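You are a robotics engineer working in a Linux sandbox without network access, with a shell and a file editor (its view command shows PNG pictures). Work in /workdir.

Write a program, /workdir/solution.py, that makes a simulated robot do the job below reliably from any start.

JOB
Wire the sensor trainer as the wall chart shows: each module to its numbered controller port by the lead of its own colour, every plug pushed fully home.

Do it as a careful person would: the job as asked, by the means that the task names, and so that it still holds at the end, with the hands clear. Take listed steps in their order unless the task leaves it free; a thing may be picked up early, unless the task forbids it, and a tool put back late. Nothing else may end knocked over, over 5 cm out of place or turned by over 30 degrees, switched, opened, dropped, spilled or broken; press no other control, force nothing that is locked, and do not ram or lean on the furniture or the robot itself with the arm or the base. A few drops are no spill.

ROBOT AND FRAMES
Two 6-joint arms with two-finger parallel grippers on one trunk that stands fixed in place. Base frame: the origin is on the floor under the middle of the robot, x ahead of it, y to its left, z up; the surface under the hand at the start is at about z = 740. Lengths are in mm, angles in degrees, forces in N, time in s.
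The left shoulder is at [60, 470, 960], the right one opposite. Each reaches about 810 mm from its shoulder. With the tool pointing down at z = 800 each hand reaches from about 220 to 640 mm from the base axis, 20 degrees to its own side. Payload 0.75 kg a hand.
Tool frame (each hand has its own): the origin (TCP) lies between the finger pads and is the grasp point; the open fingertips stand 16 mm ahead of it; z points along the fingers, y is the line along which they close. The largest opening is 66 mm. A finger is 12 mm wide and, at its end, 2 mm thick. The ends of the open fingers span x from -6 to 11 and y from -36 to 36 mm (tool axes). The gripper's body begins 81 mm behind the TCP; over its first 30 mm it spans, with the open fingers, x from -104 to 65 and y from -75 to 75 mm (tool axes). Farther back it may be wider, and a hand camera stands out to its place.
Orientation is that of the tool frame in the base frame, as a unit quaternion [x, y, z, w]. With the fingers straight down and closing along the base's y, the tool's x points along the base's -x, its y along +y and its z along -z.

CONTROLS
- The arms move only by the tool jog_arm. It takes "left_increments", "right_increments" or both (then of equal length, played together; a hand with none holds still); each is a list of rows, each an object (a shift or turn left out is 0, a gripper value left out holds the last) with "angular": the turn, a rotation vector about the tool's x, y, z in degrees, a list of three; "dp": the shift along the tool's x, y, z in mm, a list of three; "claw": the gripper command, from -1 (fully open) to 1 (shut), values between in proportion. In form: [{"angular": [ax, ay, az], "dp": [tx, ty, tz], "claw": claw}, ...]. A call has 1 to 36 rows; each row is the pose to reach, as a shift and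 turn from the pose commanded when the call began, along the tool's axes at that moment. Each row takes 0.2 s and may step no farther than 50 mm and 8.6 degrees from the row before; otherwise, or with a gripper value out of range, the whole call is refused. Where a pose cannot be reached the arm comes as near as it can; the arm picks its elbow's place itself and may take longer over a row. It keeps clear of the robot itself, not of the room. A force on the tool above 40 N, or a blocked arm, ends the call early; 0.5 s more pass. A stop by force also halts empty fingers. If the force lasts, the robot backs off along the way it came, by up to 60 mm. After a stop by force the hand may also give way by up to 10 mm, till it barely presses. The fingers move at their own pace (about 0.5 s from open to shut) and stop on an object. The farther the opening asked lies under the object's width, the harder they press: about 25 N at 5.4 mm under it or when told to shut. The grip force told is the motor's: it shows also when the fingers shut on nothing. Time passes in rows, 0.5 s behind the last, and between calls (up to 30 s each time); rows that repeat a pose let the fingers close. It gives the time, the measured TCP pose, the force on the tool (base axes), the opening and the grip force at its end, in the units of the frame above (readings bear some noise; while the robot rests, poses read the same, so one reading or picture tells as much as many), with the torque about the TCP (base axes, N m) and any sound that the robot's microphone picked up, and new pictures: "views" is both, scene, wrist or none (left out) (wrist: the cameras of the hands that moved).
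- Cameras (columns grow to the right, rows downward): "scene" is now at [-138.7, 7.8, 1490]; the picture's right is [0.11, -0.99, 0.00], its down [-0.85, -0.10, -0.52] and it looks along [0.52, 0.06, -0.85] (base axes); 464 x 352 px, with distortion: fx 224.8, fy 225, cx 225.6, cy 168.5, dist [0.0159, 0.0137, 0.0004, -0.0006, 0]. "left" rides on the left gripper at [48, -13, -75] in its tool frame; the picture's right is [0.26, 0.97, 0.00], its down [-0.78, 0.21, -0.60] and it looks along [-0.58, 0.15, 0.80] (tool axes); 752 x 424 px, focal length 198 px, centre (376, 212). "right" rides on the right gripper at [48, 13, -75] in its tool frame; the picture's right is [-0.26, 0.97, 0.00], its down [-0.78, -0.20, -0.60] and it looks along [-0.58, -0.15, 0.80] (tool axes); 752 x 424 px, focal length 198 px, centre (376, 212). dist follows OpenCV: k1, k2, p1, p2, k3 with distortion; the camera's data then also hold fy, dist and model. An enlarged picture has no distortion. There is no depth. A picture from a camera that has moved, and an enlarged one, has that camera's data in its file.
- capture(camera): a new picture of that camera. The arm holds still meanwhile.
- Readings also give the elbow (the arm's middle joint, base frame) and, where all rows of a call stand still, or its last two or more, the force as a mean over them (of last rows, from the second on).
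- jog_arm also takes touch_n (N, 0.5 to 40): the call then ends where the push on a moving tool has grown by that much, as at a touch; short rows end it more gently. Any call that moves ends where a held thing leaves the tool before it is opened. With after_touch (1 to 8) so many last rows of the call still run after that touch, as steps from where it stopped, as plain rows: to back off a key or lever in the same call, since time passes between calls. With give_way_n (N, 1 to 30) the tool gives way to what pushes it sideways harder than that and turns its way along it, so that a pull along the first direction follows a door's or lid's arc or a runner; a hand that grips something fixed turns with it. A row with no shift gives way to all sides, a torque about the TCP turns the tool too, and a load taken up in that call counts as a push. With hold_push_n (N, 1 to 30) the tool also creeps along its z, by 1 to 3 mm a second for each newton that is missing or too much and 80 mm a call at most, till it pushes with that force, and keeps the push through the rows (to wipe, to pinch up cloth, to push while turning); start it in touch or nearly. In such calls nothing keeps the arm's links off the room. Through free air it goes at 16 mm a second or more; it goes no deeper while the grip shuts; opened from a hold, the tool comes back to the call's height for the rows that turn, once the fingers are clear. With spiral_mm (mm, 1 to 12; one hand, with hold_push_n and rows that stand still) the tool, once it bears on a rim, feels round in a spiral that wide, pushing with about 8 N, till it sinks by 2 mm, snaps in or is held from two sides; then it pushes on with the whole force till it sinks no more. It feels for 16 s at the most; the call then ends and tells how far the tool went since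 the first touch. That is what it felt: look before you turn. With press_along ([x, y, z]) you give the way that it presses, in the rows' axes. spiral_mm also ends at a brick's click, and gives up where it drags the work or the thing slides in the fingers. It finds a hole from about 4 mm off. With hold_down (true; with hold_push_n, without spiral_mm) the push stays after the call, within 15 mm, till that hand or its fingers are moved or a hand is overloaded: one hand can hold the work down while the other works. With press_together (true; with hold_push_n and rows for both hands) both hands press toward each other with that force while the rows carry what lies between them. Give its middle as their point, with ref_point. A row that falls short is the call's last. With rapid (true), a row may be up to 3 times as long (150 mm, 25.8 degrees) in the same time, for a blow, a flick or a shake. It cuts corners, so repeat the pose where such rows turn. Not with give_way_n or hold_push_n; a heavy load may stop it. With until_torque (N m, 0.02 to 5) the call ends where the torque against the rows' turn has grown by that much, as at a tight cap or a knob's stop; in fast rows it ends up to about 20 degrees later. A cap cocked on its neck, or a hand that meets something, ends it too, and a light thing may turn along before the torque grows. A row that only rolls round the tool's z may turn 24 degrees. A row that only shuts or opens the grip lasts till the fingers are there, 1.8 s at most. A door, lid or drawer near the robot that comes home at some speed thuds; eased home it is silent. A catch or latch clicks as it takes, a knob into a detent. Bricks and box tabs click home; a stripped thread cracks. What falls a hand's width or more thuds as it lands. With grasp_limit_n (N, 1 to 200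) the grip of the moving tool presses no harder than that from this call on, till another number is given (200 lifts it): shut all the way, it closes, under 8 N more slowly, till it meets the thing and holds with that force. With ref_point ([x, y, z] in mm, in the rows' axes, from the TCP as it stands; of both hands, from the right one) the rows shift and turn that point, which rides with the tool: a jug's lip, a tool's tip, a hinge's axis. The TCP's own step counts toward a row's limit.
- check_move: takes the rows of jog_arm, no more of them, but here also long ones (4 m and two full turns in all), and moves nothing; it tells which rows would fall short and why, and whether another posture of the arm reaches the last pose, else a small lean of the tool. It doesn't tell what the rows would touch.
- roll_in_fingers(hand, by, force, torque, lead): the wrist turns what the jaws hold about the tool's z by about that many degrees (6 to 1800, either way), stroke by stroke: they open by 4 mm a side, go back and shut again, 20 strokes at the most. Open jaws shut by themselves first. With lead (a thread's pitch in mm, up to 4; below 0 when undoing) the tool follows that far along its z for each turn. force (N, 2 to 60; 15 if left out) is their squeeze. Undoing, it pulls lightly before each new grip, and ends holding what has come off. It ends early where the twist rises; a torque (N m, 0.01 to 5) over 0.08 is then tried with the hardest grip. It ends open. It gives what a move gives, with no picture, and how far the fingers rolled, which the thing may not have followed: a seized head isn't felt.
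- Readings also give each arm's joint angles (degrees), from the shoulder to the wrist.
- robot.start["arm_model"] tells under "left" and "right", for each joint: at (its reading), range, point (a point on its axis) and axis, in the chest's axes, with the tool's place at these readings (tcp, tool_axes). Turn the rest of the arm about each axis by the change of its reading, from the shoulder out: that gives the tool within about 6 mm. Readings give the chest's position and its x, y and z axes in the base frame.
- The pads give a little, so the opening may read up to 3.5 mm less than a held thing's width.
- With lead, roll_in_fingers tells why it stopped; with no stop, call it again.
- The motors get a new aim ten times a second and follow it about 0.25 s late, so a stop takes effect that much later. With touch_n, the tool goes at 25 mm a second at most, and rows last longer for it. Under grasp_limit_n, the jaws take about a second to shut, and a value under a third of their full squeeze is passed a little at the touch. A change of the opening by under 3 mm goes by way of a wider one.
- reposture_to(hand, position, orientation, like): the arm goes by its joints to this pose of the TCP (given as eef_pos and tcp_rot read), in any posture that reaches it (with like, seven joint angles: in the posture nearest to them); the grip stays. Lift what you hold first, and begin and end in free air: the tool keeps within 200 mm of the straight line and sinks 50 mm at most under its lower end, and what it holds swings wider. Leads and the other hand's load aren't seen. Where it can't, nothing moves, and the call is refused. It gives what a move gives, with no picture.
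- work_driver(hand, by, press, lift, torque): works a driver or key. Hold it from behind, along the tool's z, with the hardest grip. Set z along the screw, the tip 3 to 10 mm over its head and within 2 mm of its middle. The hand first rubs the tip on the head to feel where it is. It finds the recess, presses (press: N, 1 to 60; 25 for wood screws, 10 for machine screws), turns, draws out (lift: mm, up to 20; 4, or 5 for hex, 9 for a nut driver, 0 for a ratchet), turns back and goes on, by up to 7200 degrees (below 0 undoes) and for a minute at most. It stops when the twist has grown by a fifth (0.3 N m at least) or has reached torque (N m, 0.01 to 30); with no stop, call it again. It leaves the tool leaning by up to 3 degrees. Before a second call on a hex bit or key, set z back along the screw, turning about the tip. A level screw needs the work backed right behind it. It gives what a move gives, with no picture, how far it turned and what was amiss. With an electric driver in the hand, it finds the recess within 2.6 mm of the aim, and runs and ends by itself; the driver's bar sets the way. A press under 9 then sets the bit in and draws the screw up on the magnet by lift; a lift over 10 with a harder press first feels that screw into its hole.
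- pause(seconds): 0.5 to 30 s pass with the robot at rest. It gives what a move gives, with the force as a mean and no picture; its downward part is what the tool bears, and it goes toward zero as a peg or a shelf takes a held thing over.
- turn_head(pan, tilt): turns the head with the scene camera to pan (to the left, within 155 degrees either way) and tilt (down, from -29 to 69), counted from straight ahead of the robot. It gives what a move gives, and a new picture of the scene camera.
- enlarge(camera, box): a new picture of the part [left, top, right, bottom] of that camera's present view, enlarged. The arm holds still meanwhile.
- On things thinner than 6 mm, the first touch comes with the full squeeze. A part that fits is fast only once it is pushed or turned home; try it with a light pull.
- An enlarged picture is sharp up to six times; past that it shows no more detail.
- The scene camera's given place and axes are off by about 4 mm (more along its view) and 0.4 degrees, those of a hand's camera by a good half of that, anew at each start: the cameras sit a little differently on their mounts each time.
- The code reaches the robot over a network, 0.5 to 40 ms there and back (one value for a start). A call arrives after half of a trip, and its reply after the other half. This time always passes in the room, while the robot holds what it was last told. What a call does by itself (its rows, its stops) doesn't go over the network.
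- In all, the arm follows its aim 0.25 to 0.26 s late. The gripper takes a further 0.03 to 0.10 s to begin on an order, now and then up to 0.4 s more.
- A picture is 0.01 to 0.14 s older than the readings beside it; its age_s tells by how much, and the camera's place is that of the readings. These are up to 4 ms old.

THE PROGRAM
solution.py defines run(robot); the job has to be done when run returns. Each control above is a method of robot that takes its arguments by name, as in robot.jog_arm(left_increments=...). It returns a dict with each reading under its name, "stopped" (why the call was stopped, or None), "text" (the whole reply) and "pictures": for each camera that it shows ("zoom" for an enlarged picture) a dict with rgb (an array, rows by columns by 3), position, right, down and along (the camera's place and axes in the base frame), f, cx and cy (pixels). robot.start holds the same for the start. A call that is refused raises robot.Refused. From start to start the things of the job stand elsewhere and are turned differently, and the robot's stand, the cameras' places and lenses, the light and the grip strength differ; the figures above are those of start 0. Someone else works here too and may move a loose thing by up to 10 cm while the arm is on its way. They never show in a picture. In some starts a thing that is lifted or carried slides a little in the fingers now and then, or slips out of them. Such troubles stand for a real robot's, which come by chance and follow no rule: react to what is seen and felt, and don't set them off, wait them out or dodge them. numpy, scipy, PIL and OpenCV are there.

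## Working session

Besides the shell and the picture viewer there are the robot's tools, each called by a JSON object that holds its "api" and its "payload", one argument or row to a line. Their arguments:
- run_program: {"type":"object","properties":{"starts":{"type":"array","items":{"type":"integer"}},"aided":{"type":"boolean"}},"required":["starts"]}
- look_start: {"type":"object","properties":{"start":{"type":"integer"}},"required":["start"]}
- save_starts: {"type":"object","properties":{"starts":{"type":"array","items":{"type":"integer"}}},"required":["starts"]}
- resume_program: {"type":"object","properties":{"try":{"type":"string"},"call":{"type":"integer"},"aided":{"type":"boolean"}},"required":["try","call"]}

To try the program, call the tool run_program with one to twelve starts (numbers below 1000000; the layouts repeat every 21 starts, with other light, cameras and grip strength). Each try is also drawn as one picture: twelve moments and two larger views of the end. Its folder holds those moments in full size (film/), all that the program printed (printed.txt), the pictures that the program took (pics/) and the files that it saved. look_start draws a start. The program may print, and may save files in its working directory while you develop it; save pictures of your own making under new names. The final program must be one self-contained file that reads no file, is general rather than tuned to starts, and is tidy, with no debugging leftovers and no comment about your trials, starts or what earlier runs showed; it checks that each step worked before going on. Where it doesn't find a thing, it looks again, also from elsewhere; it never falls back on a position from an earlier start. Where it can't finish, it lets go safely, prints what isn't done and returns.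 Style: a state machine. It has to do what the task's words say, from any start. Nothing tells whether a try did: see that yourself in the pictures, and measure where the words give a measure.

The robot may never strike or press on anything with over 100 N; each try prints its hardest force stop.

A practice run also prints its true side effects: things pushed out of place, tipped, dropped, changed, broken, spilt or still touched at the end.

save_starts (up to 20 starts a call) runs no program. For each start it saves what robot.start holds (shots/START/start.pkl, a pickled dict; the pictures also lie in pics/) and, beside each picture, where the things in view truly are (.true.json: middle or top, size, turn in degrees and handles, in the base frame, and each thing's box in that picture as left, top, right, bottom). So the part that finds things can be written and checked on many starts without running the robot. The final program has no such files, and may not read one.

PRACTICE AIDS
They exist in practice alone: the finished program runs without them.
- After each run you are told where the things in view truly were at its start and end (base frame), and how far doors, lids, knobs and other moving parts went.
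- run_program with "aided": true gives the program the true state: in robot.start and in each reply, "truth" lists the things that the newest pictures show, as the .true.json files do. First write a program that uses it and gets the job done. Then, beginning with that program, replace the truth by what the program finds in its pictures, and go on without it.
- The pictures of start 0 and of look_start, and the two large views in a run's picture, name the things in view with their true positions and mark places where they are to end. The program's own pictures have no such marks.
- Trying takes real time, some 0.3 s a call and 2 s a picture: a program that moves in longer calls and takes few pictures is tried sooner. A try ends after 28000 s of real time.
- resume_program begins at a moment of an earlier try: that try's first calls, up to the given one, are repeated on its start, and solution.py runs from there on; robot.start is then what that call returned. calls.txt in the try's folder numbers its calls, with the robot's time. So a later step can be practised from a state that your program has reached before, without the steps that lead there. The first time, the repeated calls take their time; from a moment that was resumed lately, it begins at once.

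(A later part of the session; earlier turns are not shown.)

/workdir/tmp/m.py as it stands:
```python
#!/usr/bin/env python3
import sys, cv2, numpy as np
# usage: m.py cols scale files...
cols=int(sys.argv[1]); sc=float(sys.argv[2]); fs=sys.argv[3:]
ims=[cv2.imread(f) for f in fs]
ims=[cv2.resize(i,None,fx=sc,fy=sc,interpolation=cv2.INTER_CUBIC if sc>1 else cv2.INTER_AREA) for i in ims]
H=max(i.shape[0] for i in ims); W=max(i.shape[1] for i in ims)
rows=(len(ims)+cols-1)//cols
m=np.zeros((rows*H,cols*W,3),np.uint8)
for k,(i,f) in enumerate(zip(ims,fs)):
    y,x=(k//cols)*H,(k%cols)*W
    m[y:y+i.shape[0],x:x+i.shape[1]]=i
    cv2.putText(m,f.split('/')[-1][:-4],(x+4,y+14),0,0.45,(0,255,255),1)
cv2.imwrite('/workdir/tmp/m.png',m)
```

```bash
cd /workdir; grep -vE "locate|fix|seats" runs/013_start0/printed.txt | head -120 | cut -c1-190
```

```text
0 STUDY 0
mount [ 2.81 -0.86 -4.76]
mount [ 0.08 -0.91  4.48]
holes 12 [ 0.08 -0.01  0.29 -5.54 -1.52  6.19] 0.19108429435269159
chart ['red', 'yellow', 'blue', 'green', 'white', 'orange'] [2 3 4 1 6 5] [0.98 0.97 0.98 0.99 0.97 0.97] [0.53 0.61 0.11 0.35 0.67 0.71]
10 CHOOSE 5.6
  plugs [('blue', -70, 33, 0, 1.25), ('blue', -70, 85, 0, 1.24), ('yellow', -70, 321, 0, 1.24), ('yellow', -70, 269, 0, 1.23), ('red', -70, 203, 0, 1.23), ('red', -70, 151, 0, 1.22), ('orang
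  task Socket(colour='blue', name='port 4', y=-18, wired=False, tries=1) [-69.88  32.95   6.  ] right 22 0 True
12 APPROACH 5.6 blue port 4
   13 settle right [-89.36  31.77  64.32] err [-1.14 -1.18  0.19] [-0.17 -0.02 -0.05] F [ 0.2 -0.2  1.8] gap 22.1 [-0.07  0.39 -0.75  0.17  0.17 -0.23]
   15 settle right [-89.33  32.66  60.66] err [-1.11 -0.29 -3.48] [-0.32  0.53  0.09] F [ -7.3 -12.5   1.5] gap 22.1 [ 0.   -0.6   0.66 -0.34 -0.56  0.34]
   plug 0.92 [-70.18  32.91   5.12] [1.   0.   0.04] moved [-0.3  -0.04 -0.88]
17 GRASP 16.5 blue port 4
   18 settle right [-71.44  37.51  29.05] err [ 3.08  4.63 11.8 ] [ 1.15 -0.74  0.23] F [-1.4 -2.1  2.4] gap 22.1 [ 0.05  0.    1.19 -0.24 -0.13  0.5 ]
   plug 0.88 [-71.51  33.2    5.15] [1.   0.   0.03] moved [-1.32  0.29  0.03]
   heel off [ 4.99  4.32 11.32]
19 RELEASE 18.8 blue port 4
   20 move right [-124.56   36.82  133.35] err [0.05 0.39 2.44] [ 0.21 -0.51  0.17] F [ 6.8 13.3 -0.7] gap 22.1
20 CHOOSE 20.6 blue port 4
  plugs [('blue', -70, 33, 0, 1.25), ('yellow', -70, 321, 0, 1.25), ('blue', -70, 85, 0, 1.24), ('yellow', -70, 269, 0, 1.23), ('red', -70, 203, 0, 1.23), ('red', -70, 151, 0, 1.22), ('orang
  task Socket(colour='white', name='port 6', y=-90, wired=False, tries=1) [ -67.97 -269.02    6.  ] right 22 0 True
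23 APPROACH 22.7 white port 6
   24 settle right [ -85.62 -269.59   64.93] err [ 0.68 -0.57  0.8 ] [ 0.21 -0.22 -0.01] F [1.1 1.  2.7] gap 22.1 [ 0.17  0.16 -0.14  0.04  0.33  0.04]
   plug 0.93 [ -71.58 -268.57    7.42] [1.   0.   0.01] moved [-3.61  0.44  1.42]
26 GRASP 27.6 white port 6
   27 settle right [ -74.21 -266.72   20.95] err [1.7  1.86 1.4 ] [ 0.01 -0.29  0.13] F [-4.7 -2.5  2.9] gap 22.1 [-0.14 -0.02  0.36  0.12 -0.1  -0.05]
   plug 0.92 [ -72.1  -267.45    6.81] [1. 0. 0.] moved [-0.52  1.13 -0.61]
   heel off [3.27 0.84 1.96]
28 RELEASE 29.8 white port 6
   29 move right [-126.11 -265.43  124.75] err [0.41 1.32 1.44] [-0.18 -0.33 -0.15] F [ 5.7  3.3 -3.4] gap 22.1
29 CHOOSE 31.6 white port 6
  plugs [('blue', -70, 33, 0, 1.25), ('yellow', -70, 321, 0, 1.24), ('blue', -70, 85, 0, 1.24), ('yellow', -70, 269, 0, 1.23), ('red', -70, 203, 0, 1.23), ('red', -70, 151, 0, 1.22), ('orang
  task Socket(colour='red', name='port 2', y=54, wired=False, tries=1) [-69.79 151.1    6.  ] left 22 0 True
32 APPROACH 33.4 red port 2
   33 settle left [-88.89 151.07  64.39] err [-0.76 -0.02  0.25] [ 0.22 -0.02 -0.21] F [ 0.2 -0.5  3. ] gap 21.9 [-0.11  0.06 -0.06  0.13 -0.13  0.07]
   35 settle left [-87.26 151.5   64.44] err [0.87 0.4  0.31] [-0.07  0.   -0.03] F [ 1.  -0.7  1.8] gap 21.9 [ 0.14  0.02  0.04 -0.11  0.07  0.22]
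   plug 0.88 [-70.87 151.14   6.38] [ 1.   -0.    0.02] moved [-1.08  0.04  0.38]
37 GRASP 40.8 red port 2
   38 settle left [-75.54 149.89  19.3 ] err [-0.34 -1.25  0.79] [-0.34  0.11  0.03] F [-5.2  5.1  3. ] gap 21.9 [-0.02  0.09  0.05 -0.44  0.09  0.21]
   plug 0.83 [-71.8  150.75   6.59] [ 1. -0. -0.] moved [-0.92 -0.39  0.21]
   heel off [-0.18 -0.56  1.2 ]
   41 move left [-74.55 149.34  48.3 ] err [ 0.09 -0.64  0.8 ] [-0.13  0.    0.09] F [ 0.9 -0.7 -3.8] gap 10.8
   held 0.71 [ 1.89  0.24 11.4 ] tilt 24.9 yaw 0.4 tip [-22.61   0.43  22.76] toe [ 8.18 -0.32 -1.27]
42 CARRY 45.4 red port 2
   43 settle left [-46.93  53.61  39.97] err [-1.84 -0.18  0.84] [-0.06  0.07  0.12] F [-7.6  8.9  0.4] gap 10.8 [-0.14  0.31 -0.44 -0.02  0.03 -0.29]
43 AIM 48.1 red port 2
   45 settle left [-43.15  53.33  38.48] err [-0.06 -0.46 -0.65] [-0.35  0.26  0.42] F [-8.5  8.8  1.8] gap 10.8 [ 0.06 -0.14  0.24 -0.38 -0.06 -0.23]
   held 0.75 [ 1.72  0.34 11.64] tilt 24.4 yaw 0.6 tip [-22.86   0.62  22.81] toe [ 7.92 -0.47 -1.17]
   hole [ 0.   -0.01  0.05] tip [-13.72   0.07  -0.16]
   47 settle left [-32.84  54.4   40.99] err [0.41 0.71 1.63] [-0.04  0.12 -0.27] F [-7.2 10.8  1.1] gap 10.8 [ 0.14  0.29 -0.22 -0.26  0.05  0.51]
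   tip [-2.61  0.56  1.56]
   48 settle left [-33.55  53.21  39.68] err [-0.3  -0.48  0.32] [ 0.13 -0.35  0.01] F [-9.8  9.7  1.4] gap 10.8 [-0.16  0.04 -0.12  0.48  0.08 -0.38]
   tip [-3.23 -0.45  0.51]
   held 0.72 [ 1.53  0.39 12.05] tilt 24.1 yaw 0.5 tip [-23.11   0.64  23.08] toe [ 7.58 -0.51 -0.91]
49 ENTER 53.5 red port 2
   50 move left [-29.58  51.16  36.58] err [-8.05 -2.47 -3.09] [0.16 0.65 0.37] F [-16.2  15.5   3.8] gap 10.8
   tip [ 0.81 -2.24 -3.44]
   held 0.71 [ 0.41  0.87 14.01] tilt 15.5 yaw 1.1 tip [-25.61   1.38  21.2 ] toe [ 5.72 -0.99 -0.44]
   52 move left [-45.9   49.06  35.78] err [-0.28 -1.91 -1.23] [-0.14  0.16  0.05] F [  9.  -12.4  -3. ] gap 10.8
52 AIM 56.2 red port 2
   54 settle left [-43.74  53.38  40.58] err [-0.38  0.18 -1.08] [0.09 0.03 0.  ] F [-10.4  10.7   1.1] gap 10.8 [-0.03 -0.06 -0.1   0.04  0.06 -0.06]
   held 0.64 [ 1.5   0.44 11.73] tilt 17.7 yaw 0.9 tip [-24.23   0.85  19.92] toe [ 7.48 -0.64 -2.07]
   hole [ 0.    0.63 -0.27] tip [-15.74   0.1    0.22]
   56 settle left [-31.73  53.63  39.68] err [ 0.41 -0.6   0.32] [-0.3  -0.17 -0.09] F [-10.6  10.7   1.4] gap 10.8 [ 0.02  0.2  -0.37 -0.04  0.53 -0.01]
   tip [-2.56 -0.71  0.41]
   57 settle left [-32.23  53.94  40.08] err [-0.09 -0.3   0.72] [-0.19 -0.06 -0.08] F [-9.9 11.7  2. ] gap 10.8 [ 0.    0.25 -0.37 -0.06  0.31  0.02]
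   tip [-3.07 -0.38  0.75]
   58 settle left [-32.04  53.24  39.08] err [ 0.1  -1.   -0.28] [-0.09  0.05  0.05] F [-9.4 11.2  0.5] gap 10.8 [-0.03 -0.31  0.57 -0.11 -0.24  0.01]
   tip [-2.91 -0.99 -0.3 ]
   59 settle left [-31.92  54.54  38.79] err [ 0.22  0.3  -0.58] [-0.11  0.05  0.16] F [-9.7 10.5  2.4] gap 10.8 [ 0.06 -0.01 -0.09 -0.08  0.12 -0.12]
   tip [-2.79  0.36 -0.6 ]
   held 0.67 [ 0.35  0.81 14.  ] tilt 14.3 yaw 0.2 tip [-25.81   0.88  20.69] toe [ 5.68 -0.81 -0.63]
60 ENTER 65.3 red port 2
   61 move left [-25.32  54.55  40.79] err [-4.19  0.71 -0.59] [0.43 0.67 0.6 ] F [-11.3  10.   -2.5] gap 10.8
   tip [ 4.64  1.13 -0.94]
61 PUSH 66.7 red port 2
   62 press left [  6.31  90.23 142.24] err [ 22.27  35.68 101.45] [-1.25 -3.41  3.6 ] F [11.  -9.8 -1.2] gap 10.8
   push 8 tip [ 36.93  38.43 102.27]
   63 press left [  9.04  92.69 144.44] err [ 25.    38.14 103.66] [-0.64 -4.35  3.34] F [-6.6  1.2 -5.3] gap 10.8
   push 13 tip [ 39.86  40.9  105.01]
   64 press left [ 10.56  93.87 145.24] err [ 26.52  39.32 104.46] [-0.28 -5.04  3.16] F [-15.6   1.6  -7.2] gap 10.8
   push 18 tip [ 41.52  42.07 106.19]
   held 0.66 [ 1.94  0.28 12.33] tilt 27.1 yaw -0.2 tip [-22.11   0.17  24.61] toe [ 7.85 -0.24 -0.12]
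   67 move left [-45.62  95.87 144.14] err [ 0.14  0.81 -1.38] [ 0.33 -0.24  0.09] F [  9.7 -10.6  -0.5] gap 10.8
67 AIM 79.7 red port 2
   69 settle left [-43.95  54.01  39.2 ] err [-0.07 -0.33 -0.38] [-0.06 -0.11 -0.02] F [-7.7  9.9  1.7] gap 10.8 [-0.04 -0.01 -0.09  0.13  0.17 -0.16]
   held 0.72 [ 1.49  0.38 13.25] tilt 25.7 yaw -0.6 tip [-22.84   0.08  24.96] toe [ 7.05 -0.32  0.32]
   hole [ 0.   -0.82  1.02] tip [-13.52   0.49  -0.28]
   71 settle left [-34.27  52.59  42.4 ] err [ 0.13 -0.17  0.79] [0.18 0.16 0.17] F [-8.7  8.7  0.5] gap 10.8 [-0.01 -0.25  0.7  -0.14 -0.7   0.15]
   tip [-2.91 -0.03  0.71]
   held 0.82 [ 1.8   0.38 12.68] tilt 26.8 yaw 0.0 tip [-22.31   0.4   24.83] toe [ 7.57 -0.39  0.07]
72 ENTER 84.0 red port 2
   73 move left [-24.17  52.17  41.2 ] err [-2.07 -0.64  0.05] [0.19 0.41 0.17] F [-8.2  7.4  3. ] gap 10.8
   tip [ 6.84 -0.51 -0.16]
73 PUSH 85.7 red port 2
   heard snap stopped None
   74 press left [-18.07  51.79  41.1 ] err [-1.06 -0.37 -0.1 ] [ 0.46 -0.37 -0.47] F [-9.1 -3.   1.9] gap 10.8
   push 8 tip [13.02 -1.04 -0.06]
   held 0.78 [ 1.75  0.43 12.81] tilt 26.1 yaw 0.3 tip [-22.49   0.58  24.7 ] toe [ 7.46 -0.48  0.07]
76 RELEASE 89.1 red port 2
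   78 move left [-74.58  52.15 141.5 ] err [-0.81 -0.34 -0.93] [ 0.14 -0.11 -0.08] F [ 7.5 -9.8 -2.4] gap 17.7
78 CHOOSE 92.4 red port 2
  plugs [('blue', -70, 33, 0, 1.25), ('yellow', -70, 321, 0, 1.24), ('blue', -70, 85, 0, 1.24), ('yellow', -70, 269, 0, 1.23), ('red', -70, 201, 36, 1.21), ('orange', -70, -203, 0, 1.24), ('
  task Socket(colour='blue', name='its module', y=170, wired=False, tries=1) [-69.74  85.13   6.  ] left 22 0 True
81 APPROACH 94.4 blue its module
   82 settle left [-87.47  85.32  63.84] err [ 0.61  0.19 -0.29] [ 0.04  0.1  -0.12] F [ 1.4 -1.4  1.7] gap 21.9 [ 0.09 -0.09  0.14 -0.14 -0.05  0.31]
   plug 0.90 [-70.72  84.91   6.01] [1.   0.   0.02] moved [-0.98 -0.22  0.01]
84 GRASP 100.1 blue its module
   85 settle left [-74.9   84.66  18.93] err [ 0.15 -0.25  0.79] [ 0.22 -0.34 -0.33] F [-7.1  5.9  4. ] gap 21.6 [-0.11  0.07 -0.07  0.47  0.02 -0.03]
   plug 0.80 [-71.17  84.54   5.76] [ 1.   -0.    0.02] moved [-0.45 -0.37 -0.25]
   heel off [-0.42  0.13  1.66]
   88 move left [-74.42  83.51  46.73] err [-0.2  -0.14 -0.3 ] [ 0.36  0.24 -0.05] F [ 2.8 -4.1 -4.4] gap 10.8
   held 0.74 [ 1.63  0.36 11.76] tilt 23.7 yaw 0.5 tip [-23.08   0.6   22.63] toe [ 7.78 -0.45 -1.2 ]
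89 CARRY 104.7 blue its module
   90 settle left [-45.36 169.57  39.45] err [-0.12 -0.09  0.03] [0.23 0.12 0.13] F [-6.3  5.4  1. ] gap 10.8 [-0.07 -0.12  0.28 -0.03 -0.46 -0.01]
90 AIM 107.3 blue its module
   held 0.72 [ 0.62  0.66 13.83] tilt 21.1 yaw -0.2 tip [-24.56   0.57  23.56] toe [ 6.03 -0.64  0.  ]
   hole [0.   0.34 0.29] tip [-12.96   1.52   0.55]
   93 settle left [-35.17 169.37  40.07] err [-0.77 -0.29 -1.34] [ 0.05 -0.16  0.08] F [-6.2  5.4  1.1] gap 10.8 [-0.14 -0.06 -0.23  0.39  0.26 -0.55]
   tip [-3.74 -0.24 -1.25]
```

View /workdir/runs/013_start0/film.png

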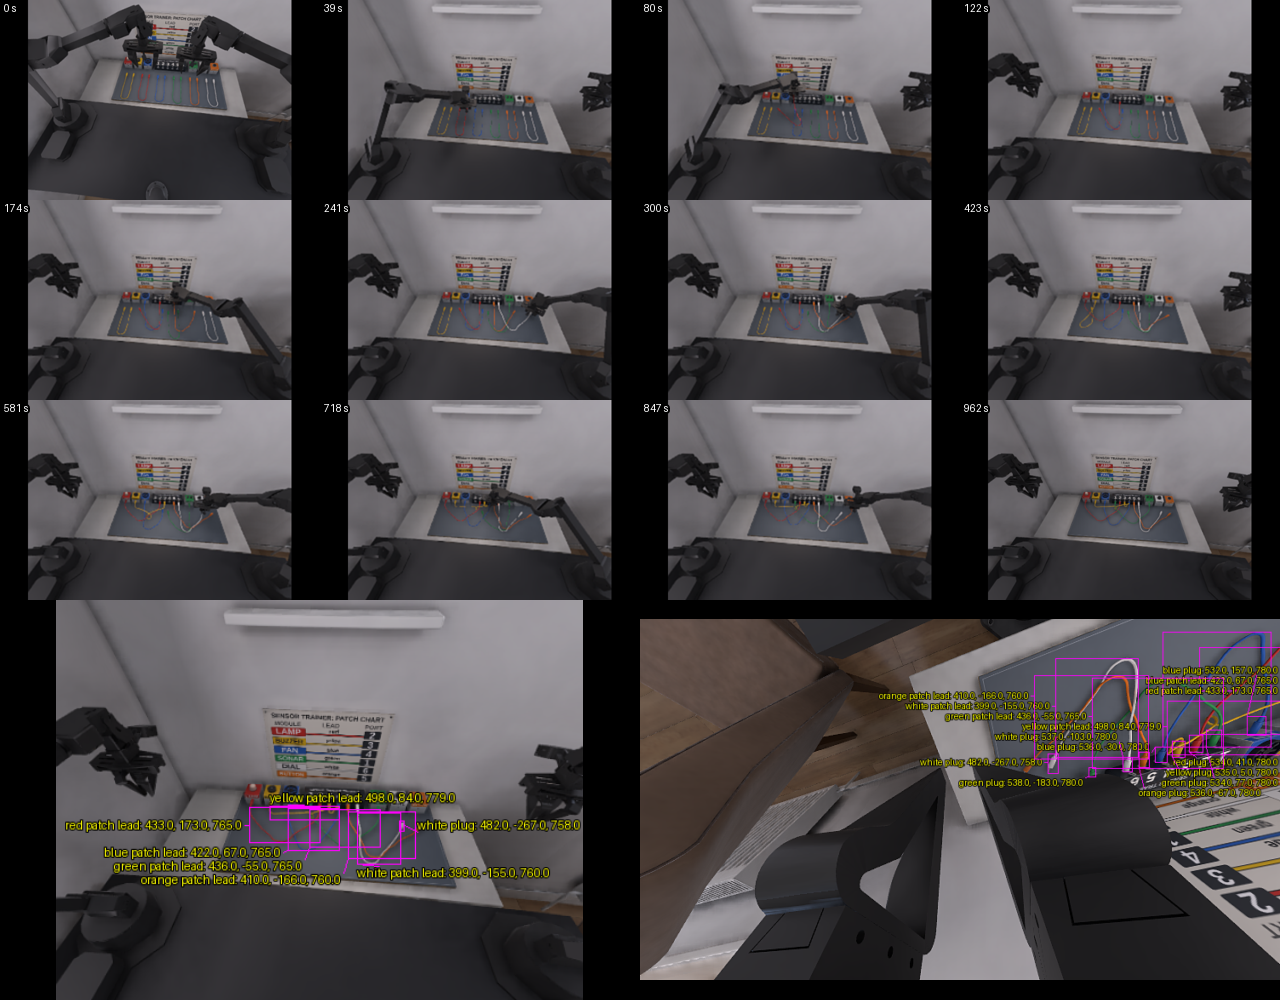

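```bash
cd /workdir; sed -n 58,70p runs/013_start0/calls.txt | cut -c1-300; python3 - <<'EOF'
import re,numpy as np
for l in open('runs/013_start0/printed.txt'):
    m=re.match(r'\s+(\d+) (move|settle|press) (\w+) \[(.*?)\] err \[(.*?)\]',l)
    if m:
        e=np.array(m[5].split(),float)
        if np.linalg.norm(e)>9.5: print(l.rstrip()[:170])
EOF
grep -E "^[0-9]+ [A-Z_]+ " runs/013_start0/printed.txt | awk '{ if($2=="APPROACH") printf "\n%s %s %s %s:", $1,$4,$5,$6; else printf " %s", substr($2,1,3)}'
```

```text
58 63.5 s jog_arm
59 65.3 s jog_arm
60 65.3 s enlarge
61 66.7 s jog_arm
62 72.3 s jog_arm
63 74.2 s jog_arm
64 76.1 s jog_arm
65 77.0 s jog_arm
66 77.0 s enlarge
67 79.7 s jog_arm
68 79.7 s capture
69 82.2 s jog_arm
70 82.3 s enlarge
   18 settle right [-71.44  37.51  29.05] err [ 3.08  4.63 11.8 ] [ 1.15 -0.74  0.23] F [-1.4 -2.1  2.4] gap 22.1 [ 0.05  0.    1.19 -0.24 -0.13  0.5 ]
   62 press left [  6.31  90.23 142.24] err [ 22.27  35.68 101.45] [-1.25 -3.41  3.6 ] F [11.  -9.8 -1.2] gap 10.8
   63 press left [  9.04  92.69 144.44] err [ 25.    38.14 103.66] [-0.64 -4.35  3.34] F [-6.6  1.2 -5.3] gap 10.8
   64 press left [ 10.56  93.87 145.24] err [ 26.52  39.32 104.46] [-0.28 -5.04  3.16] F [-15.6   1.6  -7.2] gap 10.8
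   137 move right [-28.94 -48.21  36.81] err [-9.63  5.22 -3.77] [-0.46  0.88  0.35] F [-13.8  -9.5   2.9] gap 10.8
   219 move right [ -29.79 -238.89   29.65] err [-9.72  2.12 -8.12] [-0.79  1.83 -0.01] F [-20.6  -6.6   1.7] gap 10.8
   247 move right [ -30.82 -318.31   33.71] err [-10.58   1.14  -7.31] [-0.47  1.84 -0.08] F [-17.6  -3.8   4.4] gap 10.6
   275 move right [ -28.47 -241.     29.33] err [-7.26  0.51 -6.25] [-0.2   1.07  0.14] F [-18.2  -6.3   4.3] gap 10.8
   303 move right [ -34.23 -318.33   33.06] err [-10.72   1.1   -8.3 ] [-0.39  1.98  0.24] F [-20.1  -4.7   1.6] gap 10.8
   409 move right [ -28.96 -322.97   30.23] err [-8.27 -3.41 -9.15] [-0.41  1.59 -0.38] F [-22.2  -5.5   0.4] gap 10.8
   437 move right [ -30.11 -241.85   32.06] err [-9.98  1.17 -7.07] [-0.18  1.38 -0.15] F [-17.7  -7.5   2.4] gap 10.8
   536 move right [ -32.38 -315.21   27.58] err [-11.67   1.25  -8.84] [-0.35  2.06  0.27] F [-20.1  -4.2   2.8] gap 10.8
   566 move right [-33.1  -11.82  41.16] err [-9.44  5.69 -2.34] [-0.41  0.44  0.87] F [-14.4 -10.9   3.1] gap 10.8
   574 move right [-32.81 -11.94  41.2 ] err [-9.37  5.47 -2.26] [-0.11  1.05  0.11] F [-15.5 -12.5   2.2] gap 10.8
   594 move right [-32.31 -12.58  41.43] err [-8.84  4.62 -2.19] [-0.29  0.67 -0.11] F [-16.8 -12.3   4. ] gap 10.8
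   598 settle right [-83.05 -55.73  24.06] err [ 7.88 -5.73  3.81] [-0.36 -0.27 -0.92] F [-2.3 -1.4  9.5] gap 10.8 [ 0.83  0.08  0.56  0.23 -0.74  0.17]
   667 move right [-31.35 -16.25  38.47] err [-9.37  3.59 -3.2 ] [-0.39  0.86  0.33] F [-17.2 -14.1   4.7] gap 10.8
   675 move right [-29.15 -17.43  36.7 ] err [-7.91  2.3  -4.79] [-0.6   1.16  0.03] F [-14.6 -13.5   4.7] gap 10.6
   758 move right [ -33.14 -318.34   32.79] err [-11.     1.08  -8.26] [-0.42  1.93 -0.3 ] F [-19.9  -4.    3.4] gap 10.8
   844 move right [ -28.01 -316.2    33.28] err [-7.81  3.23 -7.91] [-0.34  1.32  0.71] F [-16.8  -2.6  -0.1] gap 10.8
 STU CHO
12 blue port 4: GRA REL CHO
23 white port 6: GRA REL CHO
32 red port 2: GRA CAR AIM ENT AIM ENT PUS AIM ENT PUS REL CHO
81 blue its module: GRA CAR AIM ENT PUS REL CHO
105 green port 1: GRA LAY REL CHO
120 orange port 5: GRA CAR AIM ENT AIM ENT PUS REL CHO
154 green its module: GRA CAR AIM ENT PUS REL CHO
179 white port 6: GRA CAR AIM ENT PUS REL CHO
201 white its module: GRA CAR AIM ENT AIM LAY REL CHO
231 orange its module: GRA CAR AIM ENT AIM LAY REL CHO
259 white its module: GRA CAR AIM ENT AIM LAY REL CHO
287 orange its module: GRA CAR AIM ENT AIM LAY REL CHO
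315 green port 1: GRA LAY REL CHO
330 yellow its module: GRA CAR AIM ENT PUS REL CHO
353 red its module: GRA CAR AIM ENT PUS REL CHO
377 yellow port 3: GRA REL CHO
386 orange its module: GRA CAR AIM ENT AIM LAY REL CHO
421 white its module: GRA CAR AIM ENT AIM LAY REL CHO
449 green port 1: GRA LAY REL CHO
464 yellow port 3: GRA CAR AIM ENT PUS REL CHO
491 white its module: GRA CAR AIM ENT AIM LAY REL CHO
518 orange its module: GRA CAR AIM ENT AIM LAY REL CHO
548 blue port 4: GRA CAR AIM ENT AIM ENT AIM ENT AIM ENT LAY REL CHO
603 green port 1: GRA CAR LAY REL CHO
620 blue port 4: GRA CAR AIM ENT AIM LAY REL CHO
649 blue port 4: GRA CAR AIM ENT AIM ENT AIM LAY REL CHO
687 green port 1: GRA CAR AIM ENT PUS REL CHO
709 blue port 4: GRA CAR AIM ENT PUS REL CHO
735 orange its module: GRA CAR AIM ENT AIM LAY REL CHO
770 white its module: GRA CAR AIM ENT AIM LAY REL CHO
796 white its module: GRA CAR AIM ENT AIM LAY REL CHO
825 orange its module: GRA CAR AIM ENT AIM LAY REL CHO REP
```

```bash
cd /workdir; sed -n '/^231 APPROACH/,/^259 APPROACH/p' runs/013_start0/printed.txt | grep -vE "seats|plugs" | cut -c1-190 | head -52; cd runs/013_start0; ls d2[0-4]*.jpg | tr '\n' ' '; python3 ../../tmp/m.py 3 .85 $(ls d21[0-9].jpg d220.jpg d24[0-8].jpg | head -9)
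```

```text
231 APPROACH 262.7 orange its module
   232 settle right [ -79.07 -195.73   64.7 ] err [ 0.19 -0.77  0.57] [-0.07  0.3  -0.03] F [0.1 0.5 2.7] gap 21.9 [ 0.13  0.01  0.19 -0.35 -0.33  0.48]
   locate 4 4 4 med 0.07 [-0.33  0.55 -0.39  0.24 -1.22 -0.64]
   fix right [ 3.57  1.51 -4.98] [-6.07 -9.19 -7.06]
   plug 0.92 [ -64.94 -203.42    6.77] [ 0.86 -0.51  0.02] moved [-1.56  0.71  0.77]
234 GRASP 267.9 orange its module
   235 settle right [ -67.56 -199.63   20.56] err [1.11 1.57 1.66] [ 0.04 -0.37  0.48] F [-6.1 -4.3  4.6] gap 22.1 [-0.1   0.13  0.06  0.3   0.2   0.13]
   plug 0.82 [ -65.28 -202.14    6.9 ] [ 0.86 -0.51  0.01] moved [-0.34  1.28  0.13]
   heel off [1.4  0.95 1.47]
   238 move right [ -64.94 -198.3    47.17] err [ 1.41  1.35 -1.3 ] [ 0.21 -0.07  0.04] F [ 0.7  0.9 -3.7] gap 10.6
   held 0.67 [ 2.71 -0.71 13.69] tilt 22.4 yaw -0.3 tip [-22.26  -0.83  23.96] toe [8.   0.74 0.79]
239 CARRY 272.4 orange its module
   240 settle right [ -43.42 -318.86   41.7 ] err [1.28 0.44 0.02] [ 0.01 -0.07  0.01] F [-5.5 -1.6  1. ] gap 10.6 [ 0.01 -0.16  0.28 -0.06 -0.05  0.09]
240 AIM 275.7 orange its module
   locate 4 3 3 med 0.04 [ 0.14 -0.22 -0.46  3.   -2.17  3.12]
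   locate 4 3 3 med 0.03 [ 0.05 -0.29 -0.49  2.77 -2.35  3.37]
   held 0.65 [ 3.29 -0.54 12.64] tilt 23.5 yaw -0.5 tip [-21.46  -0.79  23.42] toe [8.94 0.63 0.2 ]
   hole None tip [-13.84   0.64   0.19]
   held 0.65 [ 3.08 -0.58 12.94] tilt 23.5 yaw -0.5 tip [-21.69  -0.84  23.68] toe [8.63 0.68 0.38]
   hole None tip [-13.53   0.59   0.04]
   held 0.62 [ 3.01 -0.59 13.14] tilt 23.2 yaw -0.4 tip [-21.8   -0.78  23.78] toe [8.48 0.68 0.49]
   hole None tip [-13.38   0.65  -0.01]
   245 settle right [ -32.93 -319.19   41.3 ] err [-0.51  0.23  0.04] [-0.13  0.21 -0.17] F [-7.4 -2.4  2.4] gap 10.6 [-0.12 -0.01  0.1   0.08 -0.39 -0.27]
   tip [-3.56  0.11 -0.06]
   held 0.63 [ 3.16 -0.57 12.82] tilt 23.5 yaw -0.6 tip [-21.6   -0.86  23.6 ] toe [8.74 0.68 0.31]
246 ENTER 277.9 orange its module
   247 move right [ -30.82 -318.31   33.71] err [-10.58   1.14  -7.31] [-0.47  1.84 -0.08] F [-17.6  -3.8   4.4] gap 10.6
   tip [-2.02  0.99 -8.24]
   held 0.63 [ 3.57 -0.68 12.66] tilt 12.8 yaw -0.5 tip [-22.76  -0.91  18.63] toe [ 9.09  0.69 -1.4 ]
   249 move right [ -45.05 -320.93   33.4 ] err [ 0.11 -2.34 -0.11] [-0.14  0.1   0.03] F [ 6.5  2.6 -3.5] gap 10.6
249 AIM 280.6 orange its module
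   251 settle right [ -38.93 -319.52   40.6 ] err [ 0.39 -0.19 -0.53] [-0.12 -0.1   0.32] F [-6.4 -2.2  1.9] gap 10.6 [ 0.01 -0.08 -0.    0.15  0.16  0.22]
   held 0.64 [ 3.61 -0.66 12.63] tilt 11.4 yaw -0.3 tip [-22.85  -0.82  17.99] toe [ 9.1   0.64 -1.62]
252 LAY_DOWN 282.8 orange its module
   253 move right [ -90.62 -310.12   71.21] err [-1.29 -0.12 -0.79] [0.08 0.51 0.18] F [ 6.1  2.6 -2.6] gap 10.6
   254 settle right [ -91.03 -311.15   19.71] err [-1.7  -1.15 -0.42] [-0.02  0.18  0.03] F [-0.7 -0.8  3.2] gap 10.6 [ 0.08  0.14 -0.34 -0.11  0.07  0.18]
254 RELEASE 286.1 orange its module
   256 move right [-143.03 -310.25  120.21] err [ 0.78  0.15 -1.96] [ 0.02 -0.11 -0.12] F [ 6.2  2.2 -2.8] gap 17.7
256 CHOOSE 289.1 orange its module
   locate 16 16 16 med 0.08 [-0.   -0.   -0.03 -0.32  0.06  0.33]
   locate 18 17 17 med 0.04 [ 0.02  0.03 -0.   -0.13 -0.04  0.01]
  task Socket(colour='white', name='its module', y=-245, wired=False, tries=2) [ -80.34 -261.3     6.  ] right 22 0 True
259 APPROACH 291.0 white its module
d208.jpg d210.jpg d213.jpg d216.jpg d218.jpg d220.jpg d224.jpg d234.jpg d236.jpg d239.jpg d242.jpg d243.jpg d244.jpg d246.jpg d248.jpg 
```

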